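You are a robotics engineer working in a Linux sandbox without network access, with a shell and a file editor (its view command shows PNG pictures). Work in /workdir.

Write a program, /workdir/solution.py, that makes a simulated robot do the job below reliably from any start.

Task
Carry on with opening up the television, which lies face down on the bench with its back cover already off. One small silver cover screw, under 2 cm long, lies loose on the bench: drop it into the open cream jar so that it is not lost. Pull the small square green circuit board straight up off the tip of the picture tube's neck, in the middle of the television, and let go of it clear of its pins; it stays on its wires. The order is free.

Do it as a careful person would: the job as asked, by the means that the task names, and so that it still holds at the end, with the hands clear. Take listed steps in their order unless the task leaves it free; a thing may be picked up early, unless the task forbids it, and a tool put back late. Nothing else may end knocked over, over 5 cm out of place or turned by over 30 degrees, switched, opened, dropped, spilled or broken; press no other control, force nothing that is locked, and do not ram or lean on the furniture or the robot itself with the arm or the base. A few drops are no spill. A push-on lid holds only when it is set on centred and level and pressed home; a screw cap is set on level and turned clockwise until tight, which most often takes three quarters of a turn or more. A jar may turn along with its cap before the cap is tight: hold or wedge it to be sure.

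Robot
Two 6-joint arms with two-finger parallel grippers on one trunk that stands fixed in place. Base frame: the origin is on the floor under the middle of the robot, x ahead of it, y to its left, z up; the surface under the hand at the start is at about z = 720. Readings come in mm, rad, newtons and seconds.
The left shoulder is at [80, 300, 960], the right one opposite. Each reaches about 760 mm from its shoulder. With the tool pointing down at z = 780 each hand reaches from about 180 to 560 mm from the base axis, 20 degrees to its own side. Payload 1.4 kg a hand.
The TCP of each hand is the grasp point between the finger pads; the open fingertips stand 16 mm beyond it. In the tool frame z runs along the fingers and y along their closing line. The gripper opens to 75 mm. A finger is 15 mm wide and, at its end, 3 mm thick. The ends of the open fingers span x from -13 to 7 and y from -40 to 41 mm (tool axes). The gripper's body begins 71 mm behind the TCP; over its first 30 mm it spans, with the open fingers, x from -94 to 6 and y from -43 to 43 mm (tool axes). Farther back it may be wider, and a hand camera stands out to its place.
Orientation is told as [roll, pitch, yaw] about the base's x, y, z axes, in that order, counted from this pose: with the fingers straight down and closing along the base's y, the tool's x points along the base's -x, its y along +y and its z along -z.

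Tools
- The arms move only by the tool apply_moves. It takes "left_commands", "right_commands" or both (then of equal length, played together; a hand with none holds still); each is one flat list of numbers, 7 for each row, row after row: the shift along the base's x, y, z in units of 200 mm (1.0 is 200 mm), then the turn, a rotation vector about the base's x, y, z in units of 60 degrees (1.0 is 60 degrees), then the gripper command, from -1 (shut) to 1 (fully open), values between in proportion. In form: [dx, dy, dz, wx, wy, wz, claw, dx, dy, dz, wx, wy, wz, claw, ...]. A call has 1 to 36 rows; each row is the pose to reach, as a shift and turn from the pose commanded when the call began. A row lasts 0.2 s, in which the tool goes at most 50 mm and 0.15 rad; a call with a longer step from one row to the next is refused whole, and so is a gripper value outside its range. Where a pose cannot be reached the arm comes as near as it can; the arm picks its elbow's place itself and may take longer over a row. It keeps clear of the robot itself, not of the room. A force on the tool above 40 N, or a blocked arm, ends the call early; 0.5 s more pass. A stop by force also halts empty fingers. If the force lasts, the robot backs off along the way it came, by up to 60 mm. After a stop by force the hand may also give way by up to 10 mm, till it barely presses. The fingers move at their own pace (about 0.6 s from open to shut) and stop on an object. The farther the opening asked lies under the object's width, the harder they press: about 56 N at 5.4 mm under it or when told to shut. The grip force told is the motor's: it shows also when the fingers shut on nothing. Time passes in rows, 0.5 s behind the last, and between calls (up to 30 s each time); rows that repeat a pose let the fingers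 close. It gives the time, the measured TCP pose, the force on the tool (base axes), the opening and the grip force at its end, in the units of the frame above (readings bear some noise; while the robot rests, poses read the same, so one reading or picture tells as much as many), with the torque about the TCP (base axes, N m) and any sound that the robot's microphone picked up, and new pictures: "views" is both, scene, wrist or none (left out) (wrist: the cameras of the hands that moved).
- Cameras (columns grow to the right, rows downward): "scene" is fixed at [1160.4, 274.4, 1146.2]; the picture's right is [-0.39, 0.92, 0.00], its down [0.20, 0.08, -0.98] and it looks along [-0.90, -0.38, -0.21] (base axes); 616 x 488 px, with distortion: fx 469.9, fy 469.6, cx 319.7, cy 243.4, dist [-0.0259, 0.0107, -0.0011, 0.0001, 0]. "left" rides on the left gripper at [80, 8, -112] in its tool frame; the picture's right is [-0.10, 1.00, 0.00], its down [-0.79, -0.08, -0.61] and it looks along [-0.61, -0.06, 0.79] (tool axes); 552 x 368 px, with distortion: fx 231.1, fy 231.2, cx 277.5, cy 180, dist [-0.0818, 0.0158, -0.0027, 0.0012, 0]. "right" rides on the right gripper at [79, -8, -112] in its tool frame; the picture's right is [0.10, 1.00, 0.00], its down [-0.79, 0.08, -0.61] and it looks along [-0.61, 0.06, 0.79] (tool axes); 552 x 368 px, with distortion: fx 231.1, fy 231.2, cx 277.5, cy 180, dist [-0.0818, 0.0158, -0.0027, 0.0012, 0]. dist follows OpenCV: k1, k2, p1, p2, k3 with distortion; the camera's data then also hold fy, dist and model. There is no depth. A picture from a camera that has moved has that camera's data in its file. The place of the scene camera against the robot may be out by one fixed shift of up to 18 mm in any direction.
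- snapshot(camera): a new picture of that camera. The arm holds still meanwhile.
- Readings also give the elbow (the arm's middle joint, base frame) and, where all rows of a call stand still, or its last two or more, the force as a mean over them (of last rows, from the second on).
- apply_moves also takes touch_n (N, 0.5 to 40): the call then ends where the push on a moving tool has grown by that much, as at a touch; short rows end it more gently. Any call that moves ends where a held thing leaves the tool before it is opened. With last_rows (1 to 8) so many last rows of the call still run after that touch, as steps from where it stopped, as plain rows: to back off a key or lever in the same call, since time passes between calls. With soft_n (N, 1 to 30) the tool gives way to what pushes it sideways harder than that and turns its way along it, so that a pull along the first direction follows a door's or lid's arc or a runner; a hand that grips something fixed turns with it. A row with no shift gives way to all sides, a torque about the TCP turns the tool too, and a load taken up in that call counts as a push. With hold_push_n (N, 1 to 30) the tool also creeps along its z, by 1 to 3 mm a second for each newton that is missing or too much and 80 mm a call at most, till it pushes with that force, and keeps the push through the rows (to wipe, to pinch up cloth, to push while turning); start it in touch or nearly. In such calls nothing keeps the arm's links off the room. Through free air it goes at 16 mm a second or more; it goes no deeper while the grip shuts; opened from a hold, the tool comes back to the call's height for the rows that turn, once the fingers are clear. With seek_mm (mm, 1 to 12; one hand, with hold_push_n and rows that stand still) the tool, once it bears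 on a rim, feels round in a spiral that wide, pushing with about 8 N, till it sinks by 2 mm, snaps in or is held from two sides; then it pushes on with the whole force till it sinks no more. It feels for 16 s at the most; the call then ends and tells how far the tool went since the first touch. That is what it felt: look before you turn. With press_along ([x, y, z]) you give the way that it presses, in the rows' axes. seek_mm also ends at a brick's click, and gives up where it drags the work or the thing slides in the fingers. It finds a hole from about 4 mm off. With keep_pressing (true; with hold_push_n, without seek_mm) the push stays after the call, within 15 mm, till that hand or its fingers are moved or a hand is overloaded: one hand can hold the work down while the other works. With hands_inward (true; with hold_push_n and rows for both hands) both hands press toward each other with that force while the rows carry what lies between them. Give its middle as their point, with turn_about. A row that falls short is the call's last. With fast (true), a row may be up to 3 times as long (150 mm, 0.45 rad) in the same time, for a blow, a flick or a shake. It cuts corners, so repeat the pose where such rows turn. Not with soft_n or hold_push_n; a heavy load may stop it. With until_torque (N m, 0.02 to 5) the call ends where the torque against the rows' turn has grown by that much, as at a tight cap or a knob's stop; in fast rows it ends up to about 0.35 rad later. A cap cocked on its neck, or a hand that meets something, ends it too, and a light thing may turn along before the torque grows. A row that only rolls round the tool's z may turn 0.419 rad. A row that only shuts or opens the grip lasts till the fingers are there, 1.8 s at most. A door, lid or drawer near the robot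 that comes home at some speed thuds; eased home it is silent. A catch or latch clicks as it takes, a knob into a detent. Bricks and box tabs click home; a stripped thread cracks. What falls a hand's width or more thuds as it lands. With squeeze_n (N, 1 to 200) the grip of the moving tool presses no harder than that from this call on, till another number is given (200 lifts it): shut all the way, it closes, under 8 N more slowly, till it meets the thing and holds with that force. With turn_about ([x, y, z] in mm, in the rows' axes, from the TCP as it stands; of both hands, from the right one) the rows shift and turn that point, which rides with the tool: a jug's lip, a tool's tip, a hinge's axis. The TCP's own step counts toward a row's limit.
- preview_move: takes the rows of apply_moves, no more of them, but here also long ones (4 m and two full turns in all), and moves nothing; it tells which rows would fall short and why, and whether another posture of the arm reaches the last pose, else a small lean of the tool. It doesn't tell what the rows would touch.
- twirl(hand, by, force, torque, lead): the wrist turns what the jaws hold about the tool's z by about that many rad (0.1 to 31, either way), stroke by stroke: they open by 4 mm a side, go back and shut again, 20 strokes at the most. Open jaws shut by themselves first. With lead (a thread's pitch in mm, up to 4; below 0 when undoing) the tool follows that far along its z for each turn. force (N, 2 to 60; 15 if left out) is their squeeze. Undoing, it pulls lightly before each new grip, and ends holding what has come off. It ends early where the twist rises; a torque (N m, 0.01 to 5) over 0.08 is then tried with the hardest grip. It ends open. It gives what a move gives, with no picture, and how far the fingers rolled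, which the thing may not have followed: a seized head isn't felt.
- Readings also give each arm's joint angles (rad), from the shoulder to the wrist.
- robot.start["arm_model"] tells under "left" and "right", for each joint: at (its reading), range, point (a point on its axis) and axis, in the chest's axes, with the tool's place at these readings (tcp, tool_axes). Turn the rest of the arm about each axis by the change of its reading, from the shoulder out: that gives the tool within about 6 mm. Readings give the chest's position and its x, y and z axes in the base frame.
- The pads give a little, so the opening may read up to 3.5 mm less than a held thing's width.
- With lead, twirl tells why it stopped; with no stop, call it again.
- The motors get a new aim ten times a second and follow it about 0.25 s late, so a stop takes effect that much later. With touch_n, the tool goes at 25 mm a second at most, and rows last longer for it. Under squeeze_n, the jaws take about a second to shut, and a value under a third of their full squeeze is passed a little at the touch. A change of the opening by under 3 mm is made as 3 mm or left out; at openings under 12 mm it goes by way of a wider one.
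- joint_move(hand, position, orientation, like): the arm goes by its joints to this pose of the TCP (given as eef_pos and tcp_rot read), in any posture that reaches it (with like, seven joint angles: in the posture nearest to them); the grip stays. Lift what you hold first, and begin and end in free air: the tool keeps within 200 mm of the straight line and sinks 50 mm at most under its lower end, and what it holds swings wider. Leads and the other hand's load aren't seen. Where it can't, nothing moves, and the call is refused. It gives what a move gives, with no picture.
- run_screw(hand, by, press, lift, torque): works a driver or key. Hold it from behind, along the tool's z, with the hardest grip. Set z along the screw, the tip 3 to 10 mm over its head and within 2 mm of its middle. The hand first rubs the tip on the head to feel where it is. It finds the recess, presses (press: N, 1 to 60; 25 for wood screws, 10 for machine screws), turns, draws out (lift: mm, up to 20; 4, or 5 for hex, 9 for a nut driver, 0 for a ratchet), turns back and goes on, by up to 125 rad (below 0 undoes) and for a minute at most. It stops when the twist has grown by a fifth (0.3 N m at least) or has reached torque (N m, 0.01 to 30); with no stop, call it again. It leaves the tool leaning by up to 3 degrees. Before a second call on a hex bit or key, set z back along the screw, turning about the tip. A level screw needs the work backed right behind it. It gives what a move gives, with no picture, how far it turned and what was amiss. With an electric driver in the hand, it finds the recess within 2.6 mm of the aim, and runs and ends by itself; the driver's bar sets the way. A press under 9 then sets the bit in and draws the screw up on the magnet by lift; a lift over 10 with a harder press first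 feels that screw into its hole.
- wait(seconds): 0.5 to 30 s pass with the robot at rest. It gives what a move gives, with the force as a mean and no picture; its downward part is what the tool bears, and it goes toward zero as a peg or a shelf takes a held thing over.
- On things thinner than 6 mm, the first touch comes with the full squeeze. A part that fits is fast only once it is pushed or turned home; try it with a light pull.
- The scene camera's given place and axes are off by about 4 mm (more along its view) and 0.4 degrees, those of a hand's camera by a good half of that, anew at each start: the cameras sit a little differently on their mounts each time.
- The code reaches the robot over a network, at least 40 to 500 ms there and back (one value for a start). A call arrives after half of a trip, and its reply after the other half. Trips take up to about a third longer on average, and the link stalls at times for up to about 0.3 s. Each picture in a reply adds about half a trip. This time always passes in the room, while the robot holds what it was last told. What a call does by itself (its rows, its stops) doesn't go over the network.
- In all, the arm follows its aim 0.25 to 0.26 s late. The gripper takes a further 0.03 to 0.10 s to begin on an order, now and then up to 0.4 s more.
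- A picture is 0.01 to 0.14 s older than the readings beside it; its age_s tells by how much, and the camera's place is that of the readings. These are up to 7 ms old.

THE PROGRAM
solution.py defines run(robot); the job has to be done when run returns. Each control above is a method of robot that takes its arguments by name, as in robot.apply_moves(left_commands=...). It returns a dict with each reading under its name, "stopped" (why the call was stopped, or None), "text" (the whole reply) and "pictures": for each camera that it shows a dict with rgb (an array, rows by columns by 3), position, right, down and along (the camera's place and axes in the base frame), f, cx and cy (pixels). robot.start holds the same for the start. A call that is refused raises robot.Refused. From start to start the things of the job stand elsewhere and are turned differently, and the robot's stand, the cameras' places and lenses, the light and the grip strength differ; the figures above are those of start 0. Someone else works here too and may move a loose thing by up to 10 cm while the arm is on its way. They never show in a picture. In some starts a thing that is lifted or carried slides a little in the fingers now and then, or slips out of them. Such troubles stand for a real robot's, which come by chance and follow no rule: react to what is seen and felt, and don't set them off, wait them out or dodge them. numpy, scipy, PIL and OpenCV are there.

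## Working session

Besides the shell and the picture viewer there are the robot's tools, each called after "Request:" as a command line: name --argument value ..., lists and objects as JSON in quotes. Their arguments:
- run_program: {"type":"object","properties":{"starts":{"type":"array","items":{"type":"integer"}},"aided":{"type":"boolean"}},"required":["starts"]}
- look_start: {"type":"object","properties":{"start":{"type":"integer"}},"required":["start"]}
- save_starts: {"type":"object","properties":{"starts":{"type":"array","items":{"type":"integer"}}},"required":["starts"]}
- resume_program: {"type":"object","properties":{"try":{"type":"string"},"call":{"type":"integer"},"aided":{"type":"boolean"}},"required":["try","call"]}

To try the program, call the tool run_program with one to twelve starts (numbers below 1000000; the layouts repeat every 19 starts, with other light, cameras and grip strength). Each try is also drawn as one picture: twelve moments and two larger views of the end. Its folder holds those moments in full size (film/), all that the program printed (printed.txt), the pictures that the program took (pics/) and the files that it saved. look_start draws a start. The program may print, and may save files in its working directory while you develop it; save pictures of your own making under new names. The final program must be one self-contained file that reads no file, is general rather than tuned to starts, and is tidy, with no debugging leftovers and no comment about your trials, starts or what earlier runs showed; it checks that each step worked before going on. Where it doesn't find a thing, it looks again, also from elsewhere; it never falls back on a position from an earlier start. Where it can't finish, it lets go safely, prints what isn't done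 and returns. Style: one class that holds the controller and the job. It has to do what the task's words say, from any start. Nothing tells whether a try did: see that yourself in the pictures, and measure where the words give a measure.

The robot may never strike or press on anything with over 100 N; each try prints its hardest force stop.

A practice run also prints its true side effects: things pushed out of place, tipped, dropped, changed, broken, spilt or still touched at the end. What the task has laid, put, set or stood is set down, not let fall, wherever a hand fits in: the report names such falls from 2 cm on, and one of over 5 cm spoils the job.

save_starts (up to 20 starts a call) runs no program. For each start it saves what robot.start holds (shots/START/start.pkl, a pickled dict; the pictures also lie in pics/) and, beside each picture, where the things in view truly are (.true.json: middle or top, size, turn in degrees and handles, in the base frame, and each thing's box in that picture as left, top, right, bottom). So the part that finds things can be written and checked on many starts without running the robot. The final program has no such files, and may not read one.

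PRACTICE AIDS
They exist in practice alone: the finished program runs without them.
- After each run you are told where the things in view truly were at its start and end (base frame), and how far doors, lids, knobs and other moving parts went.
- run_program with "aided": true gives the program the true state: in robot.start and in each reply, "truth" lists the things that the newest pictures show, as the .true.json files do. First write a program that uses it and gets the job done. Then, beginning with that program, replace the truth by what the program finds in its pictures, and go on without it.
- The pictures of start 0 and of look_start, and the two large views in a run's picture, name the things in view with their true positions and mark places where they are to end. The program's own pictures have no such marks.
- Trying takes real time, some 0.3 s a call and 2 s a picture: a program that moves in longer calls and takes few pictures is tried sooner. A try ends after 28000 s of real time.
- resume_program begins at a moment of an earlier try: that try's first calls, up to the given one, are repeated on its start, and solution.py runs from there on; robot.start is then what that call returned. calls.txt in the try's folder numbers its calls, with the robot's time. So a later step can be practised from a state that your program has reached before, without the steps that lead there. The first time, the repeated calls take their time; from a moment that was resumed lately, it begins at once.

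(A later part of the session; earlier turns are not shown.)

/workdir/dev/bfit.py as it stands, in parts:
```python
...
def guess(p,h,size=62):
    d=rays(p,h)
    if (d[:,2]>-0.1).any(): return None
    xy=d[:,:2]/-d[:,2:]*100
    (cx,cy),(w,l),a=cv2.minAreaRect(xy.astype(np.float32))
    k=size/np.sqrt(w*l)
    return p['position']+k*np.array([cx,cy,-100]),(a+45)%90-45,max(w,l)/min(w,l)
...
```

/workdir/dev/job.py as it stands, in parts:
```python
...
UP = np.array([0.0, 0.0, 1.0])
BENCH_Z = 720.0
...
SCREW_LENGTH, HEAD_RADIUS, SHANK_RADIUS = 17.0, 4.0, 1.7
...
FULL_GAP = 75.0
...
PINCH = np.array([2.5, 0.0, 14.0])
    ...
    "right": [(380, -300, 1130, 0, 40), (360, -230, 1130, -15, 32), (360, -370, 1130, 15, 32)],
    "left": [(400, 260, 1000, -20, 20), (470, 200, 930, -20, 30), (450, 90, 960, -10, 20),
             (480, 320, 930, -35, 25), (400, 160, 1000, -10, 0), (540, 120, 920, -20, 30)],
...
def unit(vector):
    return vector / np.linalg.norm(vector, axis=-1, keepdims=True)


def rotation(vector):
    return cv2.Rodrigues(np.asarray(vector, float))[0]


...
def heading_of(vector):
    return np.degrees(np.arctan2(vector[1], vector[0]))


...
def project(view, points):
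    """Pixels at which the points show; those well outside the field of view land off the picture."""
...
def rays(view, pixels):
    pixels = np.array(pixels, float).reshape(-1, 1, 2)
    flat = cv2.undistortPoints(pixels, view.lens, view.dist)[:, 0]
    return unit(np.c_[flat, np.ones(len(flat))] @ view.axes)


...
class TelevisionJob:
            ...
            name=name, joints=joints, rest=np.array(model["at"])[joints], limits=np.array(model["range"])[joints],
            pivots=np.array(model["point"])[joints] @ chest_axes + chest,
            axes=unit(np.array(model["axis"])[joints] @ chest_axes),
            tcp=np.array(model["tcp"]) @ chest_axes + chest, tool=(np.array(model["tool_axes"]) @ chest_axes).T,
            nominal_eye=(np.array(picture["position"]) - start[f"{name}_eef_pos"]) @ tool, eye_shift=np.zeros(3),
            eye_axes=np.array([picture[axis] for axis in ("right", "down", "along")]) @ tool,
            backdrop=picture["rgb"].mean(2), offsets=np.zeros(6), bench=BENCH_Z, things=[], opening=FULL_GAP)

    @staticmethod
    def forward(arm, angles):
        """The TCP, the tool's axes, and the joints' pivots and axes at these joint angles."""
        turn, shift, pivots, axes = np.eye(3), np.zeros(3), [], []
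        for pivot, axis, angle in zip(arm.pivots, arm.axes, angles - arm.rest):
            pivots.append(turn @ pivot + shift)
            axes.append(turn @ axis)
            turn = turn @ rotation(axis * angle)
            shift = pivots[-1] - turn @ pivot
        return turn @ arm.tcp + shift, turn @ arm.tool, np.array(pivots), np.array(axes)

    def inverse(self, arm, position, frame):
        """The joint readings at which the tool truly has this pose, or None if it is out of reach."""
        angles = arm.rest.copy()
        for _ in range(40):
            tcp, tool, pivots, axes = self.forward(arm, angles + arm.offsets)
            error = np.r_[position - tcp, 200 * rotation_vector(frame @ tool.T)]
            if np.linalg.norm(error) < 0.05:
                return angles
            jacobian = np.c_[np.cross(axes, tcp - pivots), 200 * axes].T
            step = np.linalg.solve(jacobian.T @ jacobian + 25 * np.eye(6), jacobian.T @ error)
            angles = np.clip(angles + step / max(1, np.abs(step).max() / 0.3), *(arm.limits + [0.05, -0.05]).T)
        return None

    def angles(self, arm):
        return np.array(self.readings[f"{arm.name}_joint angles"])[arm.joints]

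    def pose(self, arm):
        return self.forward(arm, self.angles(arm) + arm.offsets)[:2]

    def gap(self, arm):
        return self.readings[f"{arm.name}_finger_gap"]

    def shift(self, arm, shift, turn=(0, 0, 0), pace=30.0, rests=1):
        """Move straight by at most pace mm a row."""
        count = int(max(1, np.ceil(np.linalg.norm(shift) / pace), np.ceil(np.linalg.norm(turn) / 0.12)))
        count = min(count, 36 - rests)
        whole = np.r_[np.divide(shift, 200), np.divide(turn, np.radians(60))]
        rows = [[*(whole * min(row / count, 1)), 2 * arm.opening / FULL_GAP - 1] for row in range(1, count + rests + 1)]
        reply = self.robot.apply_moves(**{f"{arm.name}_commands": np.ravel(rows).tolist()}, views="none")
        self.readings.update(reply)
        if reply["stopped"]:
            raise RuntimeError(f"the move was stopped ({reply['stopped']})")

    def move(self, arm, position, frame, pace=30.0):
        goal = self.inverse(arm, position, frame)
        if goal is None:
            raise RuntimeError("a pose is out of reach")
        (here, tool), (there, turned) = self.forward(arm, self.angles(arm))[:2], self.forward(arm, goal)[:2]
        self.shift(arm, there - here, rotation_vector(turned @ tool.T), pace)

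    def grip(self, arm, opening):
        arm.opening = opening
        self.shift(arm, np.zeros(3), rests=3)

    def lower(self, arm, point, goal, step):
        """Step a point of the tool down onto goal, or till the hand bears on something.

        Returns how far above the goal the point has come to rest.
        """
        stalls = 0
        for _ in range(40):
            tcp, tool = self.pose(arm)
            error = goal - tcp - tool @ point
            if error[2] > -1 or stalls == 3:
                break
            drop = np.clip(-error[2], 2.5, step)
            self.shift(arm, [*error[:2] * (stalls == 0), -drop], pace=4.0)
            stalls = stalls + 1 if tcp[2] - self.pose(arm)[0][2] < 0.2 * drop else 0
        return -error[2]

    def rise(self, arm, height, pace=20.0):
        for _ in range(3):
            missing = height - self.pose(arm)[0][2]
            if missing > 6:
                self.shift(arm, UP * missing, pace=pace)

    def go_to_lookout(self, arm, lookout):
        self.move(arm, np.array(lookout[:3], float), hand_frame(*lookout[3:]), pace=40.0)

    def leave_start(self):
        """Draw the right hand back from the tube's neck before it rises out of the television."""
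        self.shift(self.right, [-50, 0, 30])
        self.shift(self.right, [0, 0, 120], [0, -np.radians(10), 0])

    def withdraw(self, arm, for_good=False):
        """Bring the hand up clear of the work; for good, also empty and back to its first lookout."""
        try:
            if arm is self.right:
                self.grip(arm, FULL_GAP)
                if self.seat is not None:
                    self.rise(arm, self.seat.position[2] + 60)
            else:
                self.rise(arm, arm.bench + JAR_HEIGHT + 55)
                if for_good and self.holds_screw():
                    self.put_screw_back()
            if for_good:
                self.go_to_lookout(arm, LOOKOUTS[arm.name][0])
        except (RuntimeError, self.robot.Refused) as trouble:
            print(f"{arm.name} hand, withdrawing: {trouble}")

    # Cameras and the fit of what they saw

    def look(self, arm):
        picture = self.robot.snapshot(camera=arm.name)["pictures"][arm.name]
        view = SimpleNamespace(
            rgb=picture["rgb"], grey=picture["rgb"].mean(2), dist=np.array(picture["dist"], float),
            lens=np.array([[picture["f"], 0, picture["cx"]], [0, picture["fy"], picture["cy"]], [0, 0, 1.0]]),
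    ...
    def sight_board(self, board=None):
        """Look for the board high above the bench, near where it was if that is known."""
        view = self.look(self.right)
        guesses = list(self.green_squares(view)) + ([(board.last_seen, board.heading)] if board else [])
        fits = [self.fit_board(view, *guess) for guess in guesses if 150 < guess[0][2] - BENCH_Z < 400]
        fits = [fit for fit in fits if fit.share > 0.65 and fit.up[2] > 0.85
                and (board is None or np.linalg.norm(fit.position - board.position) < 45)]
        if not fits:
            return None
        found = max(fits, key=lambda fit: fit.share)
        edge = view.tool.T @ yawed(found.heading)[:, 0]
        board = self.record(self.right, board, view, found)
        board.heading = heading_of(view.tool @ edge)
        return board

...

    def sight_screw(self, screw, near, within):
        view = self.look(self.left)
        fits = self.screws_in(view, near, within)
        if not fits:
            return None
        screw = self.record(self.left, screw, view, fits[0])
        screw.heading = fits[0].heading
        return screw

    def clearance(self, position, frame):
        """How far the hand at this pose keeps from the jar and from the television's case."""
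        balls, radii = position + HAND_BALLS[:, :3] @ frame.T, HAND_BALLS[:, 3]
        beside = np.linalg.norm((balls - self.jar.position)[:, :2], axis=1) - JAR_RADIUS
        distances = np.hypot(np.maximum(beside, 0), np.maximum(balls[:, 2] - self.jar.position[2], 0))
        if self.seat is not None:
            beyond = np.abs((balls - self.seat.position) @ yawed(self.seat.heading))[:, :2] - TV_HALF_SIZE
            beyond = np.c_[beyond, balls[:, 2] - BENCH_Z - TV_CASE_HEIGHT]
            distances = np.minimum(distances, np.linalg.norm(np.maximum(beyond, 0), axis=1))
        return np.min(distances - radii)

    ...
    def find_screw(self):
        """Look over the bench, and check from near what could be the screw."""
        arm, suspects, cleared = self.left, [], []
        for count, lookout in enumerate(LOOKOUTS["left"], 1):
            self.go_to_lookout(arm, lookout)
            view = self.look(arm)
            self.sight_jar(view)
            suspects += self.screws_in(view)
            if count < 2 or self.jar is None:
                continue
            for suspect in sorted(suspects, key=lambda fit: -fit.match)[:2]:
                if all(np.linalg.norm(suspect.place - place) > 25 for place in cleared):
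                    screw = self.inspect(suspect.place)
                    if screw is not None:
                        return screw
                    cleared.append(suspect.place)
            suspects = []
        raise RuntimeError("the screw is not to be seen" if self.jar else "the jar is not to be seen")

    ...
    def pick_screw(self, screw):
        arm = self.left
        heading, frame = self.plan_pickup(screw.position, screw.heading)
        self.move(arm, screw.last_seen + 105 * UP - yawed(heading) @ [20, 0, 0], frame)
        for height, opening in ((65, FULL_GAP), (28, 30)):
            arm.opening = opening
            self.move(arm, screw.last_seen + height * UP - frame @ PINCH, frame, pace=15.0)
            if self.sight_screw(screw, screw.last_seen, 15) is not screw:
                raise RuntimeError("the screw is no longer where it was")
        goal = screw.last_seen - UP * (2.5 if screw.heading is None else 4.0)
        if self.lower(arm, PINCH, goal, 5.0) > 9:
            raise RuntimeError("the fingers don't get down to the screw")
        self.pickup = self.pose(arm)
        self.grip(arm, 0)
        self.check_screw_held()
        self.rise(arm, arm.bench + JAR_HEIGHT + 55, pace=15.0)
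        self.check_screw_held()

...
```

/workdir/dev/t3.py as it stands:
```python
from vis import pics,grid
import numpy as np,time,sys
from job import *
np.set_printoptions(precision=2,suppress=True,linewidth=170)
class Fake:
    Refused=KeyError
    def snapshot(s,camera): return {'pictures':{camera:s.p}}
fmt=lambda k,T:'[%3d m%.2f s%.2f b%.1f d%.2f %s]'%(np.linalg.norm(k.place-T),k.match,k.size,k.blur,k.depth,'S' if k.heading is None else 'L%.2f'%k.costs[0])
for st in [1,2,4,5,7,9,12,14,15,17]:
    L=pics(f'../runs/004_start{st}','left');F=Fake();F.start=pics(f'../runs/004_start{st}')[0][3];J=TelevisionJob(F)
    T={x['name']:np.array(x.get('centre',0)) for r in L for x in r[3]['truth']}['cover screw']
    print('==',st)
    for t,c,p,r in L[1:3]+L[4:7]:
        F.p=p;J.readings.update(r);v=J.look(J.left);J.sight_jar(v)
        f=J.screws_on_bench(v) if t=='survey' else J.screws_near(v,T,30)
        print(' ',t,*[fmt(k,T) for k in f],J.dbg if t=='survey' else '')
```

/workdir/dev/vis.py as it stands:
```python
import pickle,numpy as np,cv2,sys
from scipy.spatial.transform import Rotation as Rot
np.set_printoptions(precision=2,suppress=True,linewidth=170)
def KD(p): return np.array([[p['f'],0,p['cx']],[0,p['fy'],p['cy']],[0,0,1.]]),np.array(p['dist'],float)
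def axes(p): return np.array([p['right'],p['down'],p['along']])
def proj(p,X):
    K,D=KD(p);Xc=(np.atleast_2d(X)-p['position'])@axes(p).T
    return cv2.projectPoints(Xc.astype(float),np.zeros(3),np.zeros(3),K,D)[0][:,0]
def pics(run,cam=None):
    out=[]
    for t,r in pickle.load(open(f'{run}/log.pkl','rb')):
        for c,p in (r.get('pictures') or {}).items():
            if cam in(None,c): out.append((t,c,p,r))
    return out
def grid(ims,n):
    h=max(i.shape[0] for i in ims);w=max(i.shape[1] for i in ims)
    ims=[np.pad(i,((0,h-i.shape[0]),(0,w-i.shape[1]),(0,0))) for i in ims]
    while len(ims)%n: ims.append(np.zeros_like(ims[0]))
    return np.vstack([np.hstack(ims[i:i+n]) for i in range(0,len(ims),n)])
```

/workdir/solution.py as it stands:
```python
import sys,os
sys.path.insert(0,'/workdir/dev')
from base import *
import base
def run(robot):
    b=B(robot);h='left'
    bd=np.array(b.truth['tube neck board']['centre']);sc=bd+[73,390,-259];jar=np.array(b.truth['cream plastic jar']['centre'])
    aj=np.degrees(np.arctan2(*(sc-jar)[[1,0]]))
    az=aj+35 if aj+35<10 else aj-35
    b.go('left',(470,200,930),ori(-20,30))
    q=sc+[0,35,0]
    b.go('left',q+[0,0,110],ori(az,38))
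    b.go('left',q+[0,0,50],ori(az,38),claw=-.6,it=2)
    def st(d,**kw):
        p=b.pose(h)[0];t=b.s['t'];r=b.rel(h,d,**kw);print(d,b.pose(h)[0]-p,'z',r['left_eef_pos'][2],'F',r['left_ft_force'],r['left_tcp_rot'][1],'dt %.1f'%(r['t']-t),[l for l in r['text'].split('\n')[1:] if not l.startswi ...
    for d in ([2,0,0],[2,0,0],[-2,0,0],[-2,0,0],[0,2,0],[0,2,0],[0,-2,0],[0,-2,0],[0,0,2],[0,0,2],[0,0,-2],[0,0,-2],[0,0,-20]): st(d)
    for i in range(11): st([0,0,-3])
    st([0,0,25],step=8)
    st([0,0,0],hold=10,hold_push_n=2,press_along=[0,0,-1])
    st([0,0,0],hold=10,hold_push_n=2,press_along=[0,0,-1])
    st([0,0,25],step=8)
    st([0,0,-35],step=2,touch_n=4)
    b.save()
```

View /workdir/dev/a.png

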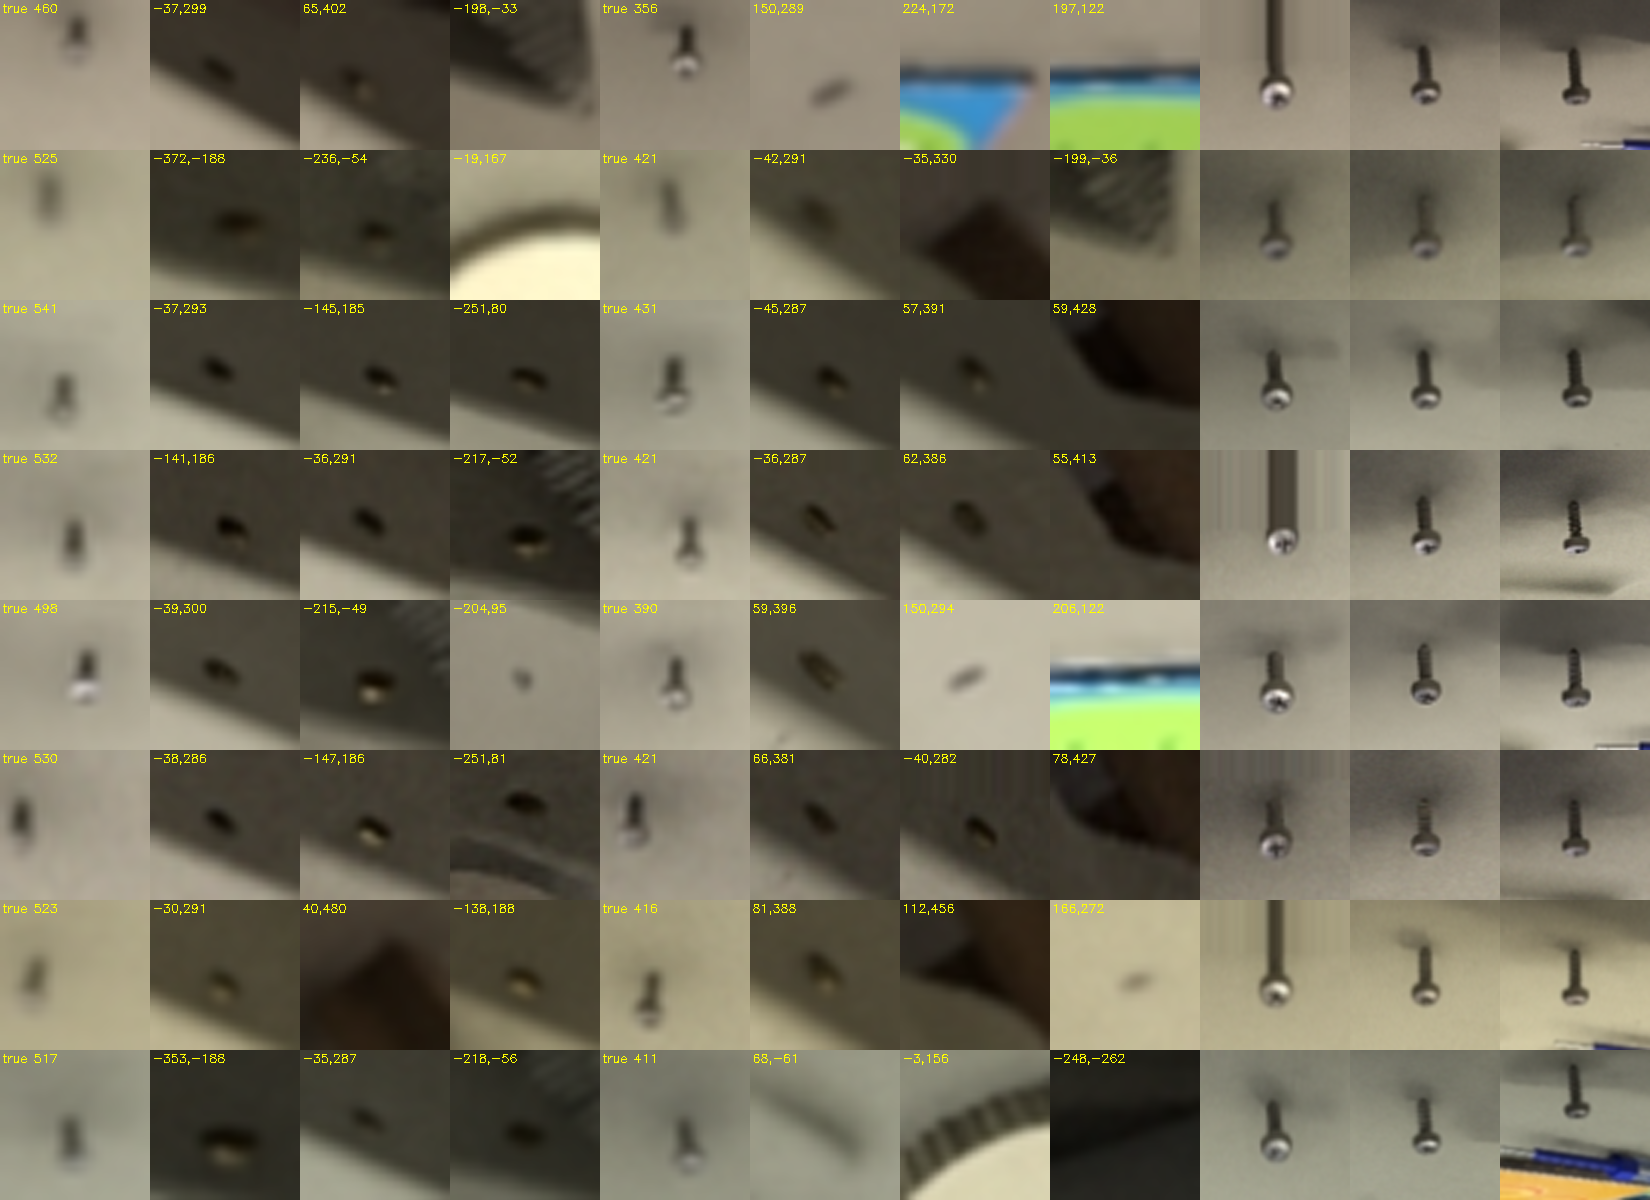

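```bash
cd /workdir/dev; python - <<'E'
s=open('job.py').read()
a=s.index("    @staticmethod\n    def shade(");b=s.index("    def sight_screw(")
new='''    @staticmethod
    def shade(view, scale):
        """The ground behind things as small as the screw at scale pixels a mm, and the log brightness against it."""
        ground = cv2.medianBlur(view.grey.astype(np.uint8), 2 * int(10 * scale) + 5)
        return ground, np.log(view.grey + 12) - np.log(ground + 12.0)

    def dark_specks(self, view, distance, least_ground=0):
        """Rays to the small dark things that would be screw-sized at this distance, with how plainly each shows."""
        scale = view.lens[0, 0] / distance
        ground, shade = self.shade(view, scale)
        shade = cv2.GaussianBlur(shade, (0, 0), 0.7)
        dark = -cv2.GaussianBlur(shade, (0, 0), 1.5 * scale)
        peaks = (dark > 0.07) & (dark == cv2.dilate(dark, np.ones((int(20 * scale) + 1,) * 2)))
        angles, radii = np.meshgrid(np.arange(24) * np.pi / 12, np.array([17, 20, 23]) * scale)
        specks = []
        for row, column in np.argwhere(peaks & (ground >= least_ground)):
            ring = [row + radii * np.sin(angles), column + radii * np.cos(angles)]
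            clutter = np.abs(map_coordinates(shade, ring, order=1, mode="nearest")).mean()
            specks.append((min(dark[row, column], 0.5) / (clutter + 0.02), rays(view, (column, row))[0]))
        return specks

    def fit_screw(self, view, place):
        """Fit the picture of a screw, standing on its tip or lying, to what shows at this place."""
        distance, ray = np.linalg.norm(place - view.origin), unit(place - view.origin)
        scale, middle = view.lens[0, 0] / distance, project(view, place)[0]
        rows, columns = np.nonzero(np.hypot(*(np.indices(view.grey.shape).T - middle[::-1]).T) < 28 * scale + 3)
        shade = self.shade(view, scale)[1][rows, columns]
        downward = unit(ray * ray[2] - UP)
        plane = np.array([downward, np.cross(ray, downward)])
        directions = rays(view, np.c_[columns, rows])
        flat = directions / (directions @ ray)[:, None] @ plane.T * distance
        centre = np.zeros(2)
        for _ in range(3):
            weights = np.maximum(-shade - 0.1, 1e-9) * (np.linalg.norm(flat - centre, axis=1) < 11)
            centre = np.average(flat, axis=0, weights=weights + 1e-12)
        longest = np.radians(heading_of(np.linalg.eigh(np.cov(flat.T, aweights=weights + 1e-12))[1][:, 1]))
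        window = np.linalg.norm(flat - centre, axis=1) < 11.5 + 2 / scale
        flat, shade = flat[window], shade[window]

        def axis(angle, lying):
            shown = np.array([np.cos(angle), np.sin(angle)]) @ plane
            return unit(shown - ray * shown[2] / ray[2]) if lying else UP

        def parts(p, lying):
            """Shank, head, the head's shading and glint, the shadow and the ground, for place, turn, size and blur."""
            cosine = abs(axis(p[2], lying) @ ray)
            sine = np.sqrt(1 - cosine ** 2)
            along, across = ((flat - p[:2]) @ rotation(UP * p[2])[:2, :2] / p[3]).T
            along = along + SCREW_LENGTH / 2 * sine
            over_head, depth = along - 1.8 * sine, np.hypot(HEAD_RADIUS * cosine, 1.9 * sine)
            level = np.hypot(over_head / depth, across / HEAD_RADIUS) + 1e-6
            to_head = (level - 1) * level / (np.hypot(over_head / depth ** 2, across / HEAD_RADIUS ** 2) + 1e-6)
            to_shank = np.hypot(along - np.clip(along, 2 * sine, (SCREW_LENGTH - SHANK_RADIUS) * sine), across)
            head, shank = 0.5 - 0.5 * erf(np.array([to_head, to_shank - SHANK_RADIUS]) * scale / p[4] / 1.41)
            glint = np.exp(-2 * ((over_head + 1.3 * sine) / depth) ** 2 - (across / 3.1) ** 2)
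            to_foot = to_shank if lying else np.hypot(along - SCREW_LENGTH * sine, across)
            return np.c_[shank * (1 - head), head, head * over_head / depth, glint,
                         np.exp(-(to_foot / 7) ** 2), np.ones(len(flat)), flat / 20]

        def misfit(p, lying):
            basis = parts(p, lying)
            return np.r_[shade - basis @ np.linalg.lstsq(basis, shade, rcond=None)[0],
                         0.5 * p[2] * (not lying), p[3] - 1]

        bounds = [*(centre - 5), -9, 0.6, 0.4], [*(centre + 5), 9, 1.5, 3]
        fits = [(least_squares(misfit, [*centre, angle, 1, 1], args=(lying,), bounds=bounds,
                               x_scale=[1, 1, 0.1, 0.1, 0.3], max_nfev=20, ftol=1e-4), lying)
                for angle, lying in ((0, False), (longest, True), (longest + np.pi, True))]
        fit, lying = min(fits, key=lambda pair: pair[0].cost * (1.2 if pair[1] else 1))
        basis = parts(fit.x, lying)
        tones = np.linalg.lstsq(basis, shade, rcond=None)[0]
        drawn = basis[:, :4] @ tones[:4]
        return SimpleNamespace(position=view.origin + (ray * distance + fit.x[:2] @ plane) / fit.x[3], size=fit.x[3],
                               place=place + fit.x[:2] @ plane, up=None, doubt=0.12, blur=fit.x[4],
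                               match=1 - 2 * fit.cost / np.sum(drawn ** 2), tones=tones[:4],
                               heading=heading_of(axis(fit.x[2], True)) if lying else None, depth=-drawn.min(),
                               height=3.0 if lying else SCREW_LENGTH / 2, costs=np.array([f[0].cost/fit.cost for f in fits]))

    def best_screws(self, view, specks):
        """The fits that look like the screw among the plainest (clarity, place) specks, the best first."""
        fits = [self.fit_screw(view, place) for _, place in sorted(specks, key=lambda speck: -speck[0])[:4]]
        return fits

    def screws_on_bench(self, view):
        specks, least_ground = [], 0.5 * np.percentile(view.grey, 85)
        for nearest, farthest in ((120, 190), (190, 280), (280, 400), (400, 580)):
            for clarity, ray in self.dark_specks(view, np.sqrt(nearest * farthest), least_ground):
                distance = (self.left.bench + 6 - view.origin[2]) / min(ray[2], -1e-3)
                place = view.origin + ray * distance
                if nearest <= distance < farthest and clarity > 2 and np.linalg.norm((place - self.left.pivots[0])[:2]) < 760:
                    specks.append((clarity, place))
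        self.dbg=sorted([round(s[0],1) for s in specks])[::-1][:5]
        return self.best_screws(view, specks)

    def screws_near(self, view, place, within):
        distance = np.linalg.norm(place - view.origin)
        specks = [(clarity, view.origin + ray * distance) for clarity, ray in self.dark_specks(view, distance)]
        return self.best_screws(view, [speck for speck in specks if np.linalg.norm(speck[1] - place) < within])

'''
s=s[:a]+new+s[b:]
s=s.replace('''for guess in guesses if 150 < guess[0][2] - BENCH_Z < 400]
        fits = [fit for fit in fits if fit.share > 0.65 and fit.up[2] > 0.85
''','''for guess in guesses]
        fits = [fit for fit in fits if fit.share > 0.65 and fit.up[2] > 0.85 and 200 < fit.position[2] - BENCH_Z < 350
''')
open('job.py','w').write(s)
E
python t3.py | sed 's/np.float64//g'; sed -i 's/^        else:$/        elif 0:/' t2.py; python t2.py | sed 's/array//g; s/np.float64//g' | grep B
```

```text
== 1
  survey [ 11 m0.92 s0.97 b0.5 d0.57 S] [323 m0.97 s0.97 b0.4 d0.36 S] [234 m0.94 s0.81 b2.7 d0.64 S] [153 m0.72 s1.41 b0.4 d0.88 L1.54] [(17.8), (7.8), (6.8), (5.9), (5.6)]
  survey [  8 m0.84 s0.72 b0.8 d0.77 S] [326 m0.96 s0.93 b0.5 d0.40 S] [284 m0.80 s1.48 b0.4 d0.63 L1.93] [ 84 m0.82 s1.40 b0.7 d0.72 L1.89] [(19.4), (10.5), (7.5), (6.4), (6.4)]
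  screw [  5 m0.62 s0.78 b0.8 d0.75 S] 
  screw [  5 m0.78 s1.04 b1.2 d0.84 S] [ 22 m0.94 s1.33 b3.0 d-0.00 L2.05] 
  screw [  3 m0.91 s0.93 b1.0 d1.17 S] [ 28 m0.08 s1.19 b0.5 d0.63 L1.20] 
== 2
  survey [  9 m0.98 s1.00 b0.9 d0.31 S] [137 m0.62 s0.90 b1.7 d0.43 S] [143 m0.63 s0.75 b3.0 d0.46 S] [169 m0.84 s1.50 b0.6 d0.73 L1.52] [(11.1), (6.8), (6.8), (5.8), (4.5)]
  survey [  4 m0.97 s0.98 b0.8 d0.38 S] [177 m0.87 s1.50 b0.7 d0.82 L1.89] [137 m0.63 s1.08 b3.0 d0.31 S] [202 m0.95 s1.24 b2.2 d0.60 L1.64] [(11.6), (4.9), (4.7), (4.2), (4.1)]
  screw [  1 m0.85 s0.85 b1.7 d0.49 S] 
  screw [  0 m0.78 s1.22 b1.4 d0.36 S] 
  screw [  2 m0.78 s0.95 b1.8 d0.43 S] 
== 4
  survey [ 13 m0.99 s0.97 b0.7 d0.59 L2.31] [199 m0.82 s0.78 b1.9 d0.57 S] [ 94 m0.18 s0.73 b1.9 d0.38 S] [194 m0.89 s1.07 b1.7 d0.60 L1.28] [(13.4), (6.7), (6.6), (6.2), (4.4)]
  survey [  2 m0.95 s0.81 b0.9 d0.87 S] [195 m0.89 s0.95 b2.7 d0.80 L1.23] [ 89 m0.82 s1.15 b1.2 d0.27 L1.66] [137 m0.67 s1.50 b0.4 d0.72 L1.35] [(18.7), (5.9), (5.7), (5.6), (5.0)]
  screw [  4 m0.74 s0.78 b1.6 d0.80 S] 
  screw [  3 m0.84 s0.90 b1.5 d0.83 S] [ 25 m0.67 s1.04 b3.0 d0.07 L1.38] 
  screw [  2 m0.85 s0.99 b0.8 d0.83 S] [ 18 m0.56 s0.98 b3.0 d0.10 S] 
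== 5
  survey [  9 m0.97 s0.92 b0.5 d0.78 S] [221 m0.84 s0.66 b1.7 d0.73 S] [179 m0.71 s1.50 b0.5 d0.94 L1.51] [165 m0.87 s1.50 b0.7 d1.12 L1.81] [(15.0), (7.9), (4.6), (4.3), (4.3)]
  survey [  9 m0.93 s0.82 b0.7 d0.73 S] [ 90 m0.84 s1.17 b1.3 d0.33 L1.68] [321 m0.73 s0.96 b0.6 d0.24 L2.22] [195 m0.29 s1.44 b0.4 d0.85 S] [(14.8), (6.3), (4.8), (4.8), (4.2)]
  screw [ 14 m-1.16 s0.60 b0.4 d0.49 S] 
  screw [ 11 m0.68 s1.01 b1.2 d0.81 S] 
  screw [ 10 m0.80 s0.91 b0.8 d1.03 S] [ 32 m0.53 s1.23 b1.1 d-0.00 L1.58] [ 13 m0.42 s1.16 b3.0 d0.83 S] 
== 7
  survey [  7 m0.95 s0.95 b0.5 d0.70 S] [318 m0.95 s0.97 b0.4 d0.28 S] [ 72 m0.84 s1.10 b1.4 d0.23 L3.01] [362 m-1.38 s0.88 b0.4 d0.35 S] [(16.6), (5.9), (5.9), (5.5), (4.9)]
  survey [  5 m0.93 s0.79 b0.9 d0.90 S] [326 m0.80 s0.81 b0.7 d0.29 L2.43] [270 m0.38 s1.26 b0.4 d0.46 L1.26] [231 m0.60 s1.50 b0.4 d0.61 L1.61] [(18.2), (8.4), (6.4), (6.1), (5.8)]
  screw [  9 m-1.88 s0.60 b0.5 d0.47 S] 
  screw [  4 m0.82 s0.84 b1.6 d0.86 S] 
  screw [  4 m0.89 s0.88 b1.0 d1.16 S] [ 25 m0.66 s1.50 b1.2 d0.94 L1.66] 
== 9
  survey [  3 m0.91 s0.69 b0.8 d0.92 S] [229 m0.83 s0.78 b1.9 d0.53 S] [331 m0.93 s0.94 b0.4 d0.47 S] [ 90 m0.93 s0.77 b2.2 d2.98 S] [(18.6), (8.1), (7.8), (6.1), (5.2)]
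  survey [  3 m0.91 s0.76 b0.9 d0.64 S] [327 m0.96 s0.89 b0.4 d0.50 S] [242 m0.67 s1.50 b0.4 d0.90 L1.75] [379 m0.10 s0.88 b0.6 d0.14 L1.31] [(16.7), (11.0), (6.3), (5.6), (5.3)]
  screw [  6 m0.39 s1.00 b0.6 d0.67 S] [  5 m0.46 s0.78 b1.6 d0.71 S] 
  screw [  4 m0.75 s1.06 b1.2 d0.83 S] [ 13 m0.50 s1.16 b3.0 d0.05 S] 
  screw [  4 m0.80 s1.00 b0.9 d0.99 S] [ 25 m-0.11 s1.17 b3.0 d0.13 S] 
== 12
  survey [245 m0.93 s0.81 b2.4 d0.61 S] [ 41 m0.88 s1.15 b1.2 d1.57 S] [151 m0.76 s1.40 b0.5 d1.02 L1.64] [ 14 m0.95 s0.93 b0.7 d0.86 S] [(8.6), (6.5), (5.9), (5.3), (4.8)]
  survey [ 11 m0.92 s0.90 b0.4 d0.99 S] [310 m0.87 s0.97 b0.4 d0.28 S] [ 85 m0.90 s1.12 b1.5 d0.32 L1.83] [149 m0.65 s1.50 b0.7 d0.85 L1.30] [(15.9), (6.2), (5.8), (5.4), (5.4)]
  screw [  3 m0.21 s0.96 b0.9 d0.53 S] 
  screw [  1 m0.68 s1.12 b1.2 d0.58 S] 
  screw [  0 m0.84 s0.93 b1.3 d0.92 S] [ 20 m0.90 s1.45 b1.9 d0.58 L1.37] 
== 14
  survey [ 14 m0.97 s0.97 b0.7 d0.54 S] [197 m0.81 s1.05 b1.3 d0.36 L1.28] [222 m0.69 s1.01 b0.7 d0.33 S] [317 m0.97 s1.00 b0.4 d0.27 S] [(13.6), (6.1), (5.9), (5.4), (5.2)]
  survey [ 16 m0.96 s0.98 b0.7 d0.67 S] [319 m0.82 s0.94 b1.0 d0.23 L2.04] [144 m0.81 s1.50 b0.7 d0.76 L1.60] [163 m0.88 s1.50 b0.9 d0.83 L1.81] [(16.1), (6.6), (5.7), (5.1), (4.8)]
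  screw [ 16 m0.79 s1.02 b0.7 d0.86 S] 
  screw [ 15 m0.82 s1.05 b1.2 d0.79 S] 
  screw [ 15 m0.90 s0.92 b1.0 d1.05 S] [ 12 m0.60 s1.03 b3.0 d0.07 L1.35] 
== 15
  survey [ 11 m0.96 s0.97 b0.7 d0.50 S] [178 m0.72 s1.50 b0.4 d0.75 L1.52] [ 83 m0.93 s1.01 b2.9 d-0.00 L4.09] [185 m0.93 s1.08 b1.7 d0.47 L1.79] [(15.4), (4.6), (4.6), (4.1), (3.9)]
  survey [ 16 m0.92 s0.76 b0.9 d0.72 S] [346 m0.88 s0.96 b0.7 d0.23 L3.61] [235 m0.76 s1.50 b0.5 d0.80 L1.49] [142 m0.49 s0.68 b3.0 d0.72 S] [(19.7), (6.6), (6.5), (5.8), (5.5)]
  screw [ 21 m0.41 s0.80 b0.8 d0.39 S] 
  screw [ 14 m0.81 s1.05 b1.3 d0.67 S] [ 28 m0.67 s1.12 b3.0 d0.09 S] 
  screw [ 13 m0.92 s0.83 b1.5 d0.99 S] [ 26 m-30.86 s0.90 b2.3 d0.02 L1.34] 
== 17
  survey [ 10 m0.97 s1.02 b0.6 d0.57 S] [156 m0.83 s1.38 b0.7 d0.91 L1.57] [172 m0.78 s1.50 b0.5 d0.87 L1.56] [ 93 m0.78 s0.98 b3.0 d0.26 S] [(12.8), (5.0), (4.8), (3.9), (3.8)]
  survey [ 10 m0.94 s0.82 b0.9 d0.59 S] [ 92 m0.90 s1.10 b1.9 d0.33 L1.90] [158 m0.55 s1.50 b0.6 d0.54 L1.34] [174 m0.78 s1.50 b0.9 d0.77 L1.23] [(14.7), (6.1), (5.3), (5.0), (4.2)]
  screw [ 11 m0.78 s0.80 b1.4 d0.78 S] 
  screw [ 11 m0.74 s1.02 b1.2 d0.76 S] 
  screw [  8 m0.89 s0.89 b0.9 d1.04 S] [ 27 m0.79 s1.43 b1.1 d1.12 L2.23] [  5 m0.65 s1.10 b3.0 d0.15 L1.75] 
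 B (False, ([-2.77,  3.46,  0.34]), (-10.6)) B (True, ([-1.21,  1.29,  0.99]), (-11.7)) B (True, ([ 0.33, -2.67,  1.19]), (-13.1)) B (True, ([-0.59, -3.08,  1.49]), (-13.1))[ 0.64 -2.08 -1.18]
 B (False, ([ 3.14, -4.78,  3.01]), (-14.8)) B (True, ([-5.3 , -0.88, -0.37]), (-13.7)) B (True, ([ 9.93,  1.98, -4.27]), (-13.7)) B (True, ([ 9.23,  0.67, -5.88]), (-13.8))[ 1.25  2.09 -1.81]
 B (False, ([-12.53,   8.41,   2.16]), (-10.2)) B (True, ([-1.29,  4.25,  3.35]), (-11.6)) B (True, ([-11.11,  -0.11,   5.82]), (-12.8)) B (True, ([-10.76,   0.02,   6.7 ]), (-12.6))[-2.11 -3.15  1.17]
 B (False, ([-6.61, -3.73, -0.39]), (-14.2)) B (True, ([-1.77,  6.97,  0.76]), (-12.0)) B (True, ([-0.95,  2.55,  0.32]), (-12.9)) B (True, ([ 0.3 ,  2.27, -0.62]), (-13.2))[-2.38  0.56  0.89]
 B (False, ([-1.3 , -0.54,  0.44]), (-13.9)) B (True, ([2.3 , 1.7 , 1.08]), (-13.2)) B (True, ([ 3.09, -1.22,  0.69]), (-13.9)) B (True, ([ 3.48, -1.89, -0.02]), (-14.0))[-0.87  2.64 -2.12]
 B (False, ([-14.73,  -4.41,   6.71]), (-15.5)) B (True, ([-15.74,   3.59,   2.84]), (-13.2)) B (True, ([-16.12,  -0.56,   2.22]), (-13.9)) B (True, ([-15.9 ,  -0.86,   1.23]), (-13.9))[ 2.    1.73 -3.07]
 B (False, ([-4.22,  3.68,  2.31]), (-12.5)) B (True, ([ 0.92, -1.45,  2.41]), (-13.6)) B (True, ([ 1.96, -1.89,  1.42]), (-13.6)) B (True, ([ 3.91, -1.38, -0.66]), (-13.6))[ 2.12  1.32 -3.27]
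 B (False, ([ -5.71, -13.73,   1.65]), (-16.7)) B (True, ([-0.1 , -9.82,  0.55]), (-15.6)) B (True, ([ 0.16, -9.48,  0.05]), (-14.8)) B (True, ([ 0.48, -7.82, -0.56]), (-14.9))[0.07 1.21 0.58]
 B (False, ([ -9.7 , -16.2 ,   6.71]), (-18.2)) B (True, ([-17.98,   1.59,   3.97]), (-13.1)) B (True, ([-17.08,  -2.53,   3.31]), (-13.6)) B (True, ([-16.6 ,  -2.25,   2.86]), (-13.8))[-5.31 -0.13  3.18]
 B (False, ([ 1.88,  1.53, -0.83]), (-12.6)) B None B (True, ([13.51, -4.94,  0.54]), (-13.5)) B (True, ([11.77, -4.29,  0.28]), (-13.6))[-1.1  -1.24  1.63]
```

```bash
cd /workdir/dev; python - <<'E'
s=open('job.py').read()
a=s.index("        return SimpleNamespace(position=view.origin + (ray");b=s.index("    def clearance(")
new='''        size, blur, match = fit.x[3], fit.x[4], 1 - 2 * fit.cost / (np.sum(drawn ** 2) + 1e-9)
        if match < 0.5 or not 0.65 < size < 1.38 or blur > 2.2 or drawn.min() > -0.2 or tones[0] > -0.15:
            return None
        return SimpleNamespace(position=view.origin + (ray * distance + fit.x[:2] @ plane) / size, up=None, doubt=0.15,
                               place=place + fit.x[:2] @ plane, height=3.0 if lying else SCREW_LENGTH / 2,
                               heading=heading_of(axis(fit.x[2], True)) if lying else None, match=match)

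    def best_screws(self, view, specks):
        """The fits that look like the screw among the plainest of these (clarity, place) specks, the best first."""
        screws = []
        for clarity, place in sorted(specks, key=lambda speck: -speck[0])[:5]:
            screw = self.fit_screw(view, place)
            if screw is not None:
                screw.score = clarity * screw.match ** 2
                screws.append(screw)
        return sorted(screws, key=lambda screw: -screw.score)

    def screws_on_bench(self, view):
        specks, least_ground = [], 0.5 * np.percentile(view.grey, 85)
        for nearest, farthest in ((120, 190), (190, 280), (280, 400), (400, 580)):
            for clarity, ray in self.dark_specks(view, np.sqrt(nearest * farthest), least_ground):
                distance = (self.left.bench + 6 - view.origin[2]) / min(ray[2], -1e-3)
                place = view.origin + ray * distance
                if nearest <= distance < farthest and np.linalg.norm((place - self.left.pivots[0])[:2]) < 760:
                    specks.append((clarity, place))
        return self.best_screws(view, specks)

    def sight_screw(self, screw, place, within):
        """Look for the screw near the line of sight to a place."""
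        view = self.look(self.left)
        distance = np.linalg.norm(place - view.origin)
        specks = [(clarity, view.origin + ray * distance) for clarity, ray in self.dark_specks(view, distance)]
        found = self.best_screws(view, [speck for speck in specks if np.linalg.norm(speck[1] - place) < within])
        if not found:
            return None
        screw = self.record(self.left, screw, view, found[0])
        screw.heading = found[0].heading
        return screw

'''
s=s[:a]+new+s[b:]
s=s.replace("suspects += self.screws_in(view)","suspects += self.screws_on_bench(view)").replace("key=lambda fit: -fit.match)[:2]","key=lambda fit: -fit.score)[:2]")
s=s.replace("(470, 200, 930, -20, 30)","(490, 190, 910, -20, 28)").replace("((65, FULL_GAP), (28, 30))","((70, FULL_GAP), (36, 30))")
open('job.py','w').write(s)
E
cat > harness.py <<'E'


# ---- dev harness
import pickle
np.set_printoptions(precision=1, suppress=True, linewidth=200)
class Proxy:
    def __init__(s, robot):
        s.r = robot; s.start = robot.start; s.Refused = robot.Refused; s.log = [('start', robot.start)]; s.truth = {}; s.last = dict(robot.start); s.tag = ''
        s.note(robot.start)
    def note(s, rep):
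        for t in rep.get('truth', []) or []:
            if isinstance(t, dict) and 'centre' in t: s.truth[t['name']] = t
    def __getattr__(s, n):
        def f(**k):
            rep = getattr(s.r, n)(**k); s.note(rep); s.last.update(rep)
            s.log.append((s.tag, {k: v for k, v in (dict(s.last) if n == 'snapshot' else rep).items() if k not in ('left', 'right', 'scene')}))
            h = [l for l in rep.get('text', '').split('\n') if l.startswith('heard')]
            if h: print('  #%d' % (len(s.log) - 1), s.tag, h)
            return rep
        return f
VERBOSE = True
class Dev(TelevisionJob):
    def T(s, n):
        t = s.robot.truth.get(n); return np.array(t['centre']) if t else np.full(3, np.nan)
    def record(s, arm, thing, view, found):
        r = super().record(arm, thing, view, found)
        kind = 'board' if found.height is None else 'jar' if found.height > 50 else 'screw'
        if r is not thing and thing is not None: print('  NEW', kind, r.position - thing.position)
        if VERBOSE and kind == 'screw': print('  screw', r.last_seen - s.T('cover screw'), 'm%.2f' % found.match, found.heading and round(found.heading))
        return r
    def lower(s, arm, point, goal, step):
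        n = len(s.robot.log); r = super().lower(arm, point, goal, step); tcp, tool = s.pose(arm)
        if VERBOSE: print('  lower', s.robot.tag, tcp + tool @ point - goal, 'steps', len(s.robot.log) - n, 'z %.0f' % tcp[2], 'F', s.readings[arm.name + '_ft_force'])
        return r
    def grip(s, arm, opening):
        super().grip(arm, opening)
        if opening == 0: print('  #%d grip' % (len(s.robot.log) - 1), s.gap(arm), s.readings[arm.name + '_grip_force'])
    def pull_board(s):
        n = len(s.robot.log)
        try: super().pull_board()
        finally:
            F = np.array([r['right_ft_force'] for t, r in s.robot.log[n:]]); print('  pull', len(F), F[F[:, 2].argmin()])
    def plan_pickup(s, place, lie):
        h, f = super().plan_pickup(place, lie)
        if VERBOSE: print('  plan', place, lie and round(lie), 'az %.0f pitch %.0f' % (h, np.degrees(np.arccos(-f[2, 2]))), 'room %.0f' % s.clearance(np.r_[place[:2], 723] - f @ PINCH, f))
        return h, f
def tagged(name):
    f = getattr(Dev, name)
    def g(s, *a, **k):
        old = s.robot.tag; s.robot.tag = name
        try: return f(s, *a, **k)
        finally: s.robot.tag = old
    setattr(Dev, name, g)
for n in 'find_board take_board pull_board lay_board_aside find_screw inspect pick_screw drop_screw withdraw'.split(): tagged(n)
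def run(robot):
    p = Proxy(robot); j = Dev(p)
    try: j.run()
    finally:
        pickle.dump(p.log, open('log.pkl', 'wb')); print('t', p.last['t'], 'calls', len(p.log))
E
cat job.py harness.py > ../solution.py
```

```text
(no output)
```

Request:
run_program --starts '[0,4]' --aided true

```text
start 0: the program ran to its end; ended at 108 s after 86 calls; force stops 0; side effects: none; picture: runs/008_start0/film.png
truly, at the start (base frame, mm): cover screw middle [615.0, 49.0, 728.0], turned -45.0 degrees; screw jar top [477.0, 151.0, 724.0], turned -130.0 degrees; tube neck board middle [542.0, -340.0, 987.0], turned -104.0 degrees; tube television middle [561.0, -345.0, 878.0], turned -104.0 degrees; cream plastic jar middle [477.0, 151.0, 761.0], turned -130.0 degrees; cross-head screwdriver middle [264.0, -249.0, 733.0], turned 69.0 degrees; neck board wires middle [621.0, -370.0, 979.0]; jar lid middle [636.0, 212.0, 727.0], turned -135.0 degrees; blue mains tester middle [735.0, 77.0, 727.0], turned -132.0 degrees; terminal circuit board middle [52.0, -548.0, 731.0], turned -41.0 degrees
truly, at the end (base frame, mm): cover screw middle [487.0, 158.0, 727.0], turned -92.0 degrees; screw jar top [477.0, 151.0, 724.0], turned -130.0 degrees; tube neck board middle [477.0, -356.0, 898.0], turned -70.0 degrees; cream plastic jar middle [477.0, 151.0, 761.0], turned -130.0 degrees; neck board wires middle [589.0, -359.0, 964.0]; jar lid middle [636.0, 212.0, 727.0], turned -135.0 degrees; tube television middle [561.0, -345.0, 878.0], turned -104.0 degrees
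truly, parts that move: yellow notebook cover turns from 0 (shut) to 180 (open) degrees: -0 at the start, -0 to -0 on the way, -0 at the end; blue notebook cover turns from 0 (shut) to 180 (open) degrees: -0 at the start, -0 to -0 on the way, -0 at the end
  lower take_board [-0.6  0.  -0.9] steps 5 z 991 F [4.4, -0.9, 1.1]
  #17 grip 63.0 55.8
  #23 pull_board ['heard: pop']
  pull 7 [ -2.1  -0.6 -16.2]
right hand: a pose is out of reach
  lower take_board [ 0.3  0.8 -0.3] steps 4 z 992 F [5.2, -0.3, 2.4]
  #40 grip 63.0 56.0
  pull 4 [-0.9  0.  -3.5]
right hand: a pose is out of reach
  plan [618.7  37.7 726.6] None az -0 pitch 40 room 35
  screw [ 3.5 -9.   0.5] m0.84 None
  screw [ 3.1 -8.1  0.7] m0.80 None
  plan [618.1  40.6 728.7] None az 5 pitch 40 room 45
  screw [ 5.  -4.4  1. ] m0.82 None
  screw [ 4.5 -2.6  1. ] m0.77 None
  lower pick_screw [-1.2 -0.  -1.1] steps 10 z 738 F [-4.9, 2.4, 3.9]
  #73 grip 6.2 55.5
  lower drop_screw [ 0.3  0.3 -0.4] steps 5 z 811 F [0.3, 0.2, 1.9]
t 108.5 calls 87

start 4: the program ran to its end; ended at 97 s after 64 calls; force stops 0; side effects: none; picture: runs/008_start4/film.png
truly, at the start (base frame, mm): cover screw middle [650.0, 85.0, 728.0], turned -45.0 degrees; screw jar top [507.0, 180.0, 724.0], turned -114.0 degrees; tube neck board middle [577.0, -305.0, 987.0], turned -104.0 degrees; cross-head screwdriver middle [299.0, -213.0, 733.0], turned 69.0 degrees; cream plastic jar middle [507.0, 180.0, 761.0], turned -114.0 degrees; tube television middle [597.0, -310.0, 878.0], turned -104.0 degrees; neck board wires middle [657.0, -335.0, 979.0]; jar lid middle [672.0, 247.0, 727.0], turned -135.0 degrees; glue tube middle [257.0, -546.0, 734.0], turned -70.0 degrees; red battery middle [321.0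, -577.0, 725.0], turned 28.0 degrees; insulating tape roll middle [374.0, -635.0, 729.0], turned -135.0 degrees; terminal circuit board middle [87.0, -512.0, 731.0], turned -41.0 degrees
truly, at the end (base frame, mm): cover screw middle [522.0, 174.0, 727.0], turned -24.0 degrees; screw jar top [507.0, 180.0, 724.0], turned -114.0 degrees; tube neck board middle [517.0, -332.0, 896.0], turned -58.0 degrees; cream plastic jar middle [507.0, 180.0, 761.0], turned -114.0 degrees; neck board wires middle [630.0, -333.0, 958.0]; jar lid middle [672.0, 247.0, 727.0], turned -135.0 degrees; tube television middle [597.0, -310.0, 878.0], turned -104.0 degrees
truly, parts that move: yellow notebook cover turns from 0 (shut) to 180 (open) degrees: -0 at the start, -0 to -0 on the way, -0 at the end; blue notebook cover turns from 0 (shut) to 180 (open) degrees: -0 at the start, -0 to -0 on the way, -0 at the end
  lower take_board [ 0.4 -0.1  0.4] steps 5 z 991 F [3.1, 0.1, 1.9]
  #17 grip 63.0 56.6
  #23 pull_board ['heard: pop']
  pull 7 [ -3.4  -0.5 -14.6]
right hand: a pose is out of reach
  plan [654.3  82.5 728.4] None az 5 pitch 45 room 38
  screw [ 3.7 -1.3  1.3] m0.80 None
  screw [ 4.1 -0.9  0.8] m0.84 None
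  plan [654.4  84.2 729.2] None az 5 pitch 45 room 38
  screw [6.5 3.9 1.3] m0.78 None
  screw [7.1 6.  1.6] m0.79 None
  lower pick_screw [-2.3  1.2  0.4] steps 8 z 739 F [-6.1, 2.1, 3.7]
  #51 grip 6.3 56.7
  lower drop_screw [-0.9  0.2 -0.5] steps 5 z 813 F [0.4, -0.5, 0.7]
t 96.9 calls 65
```

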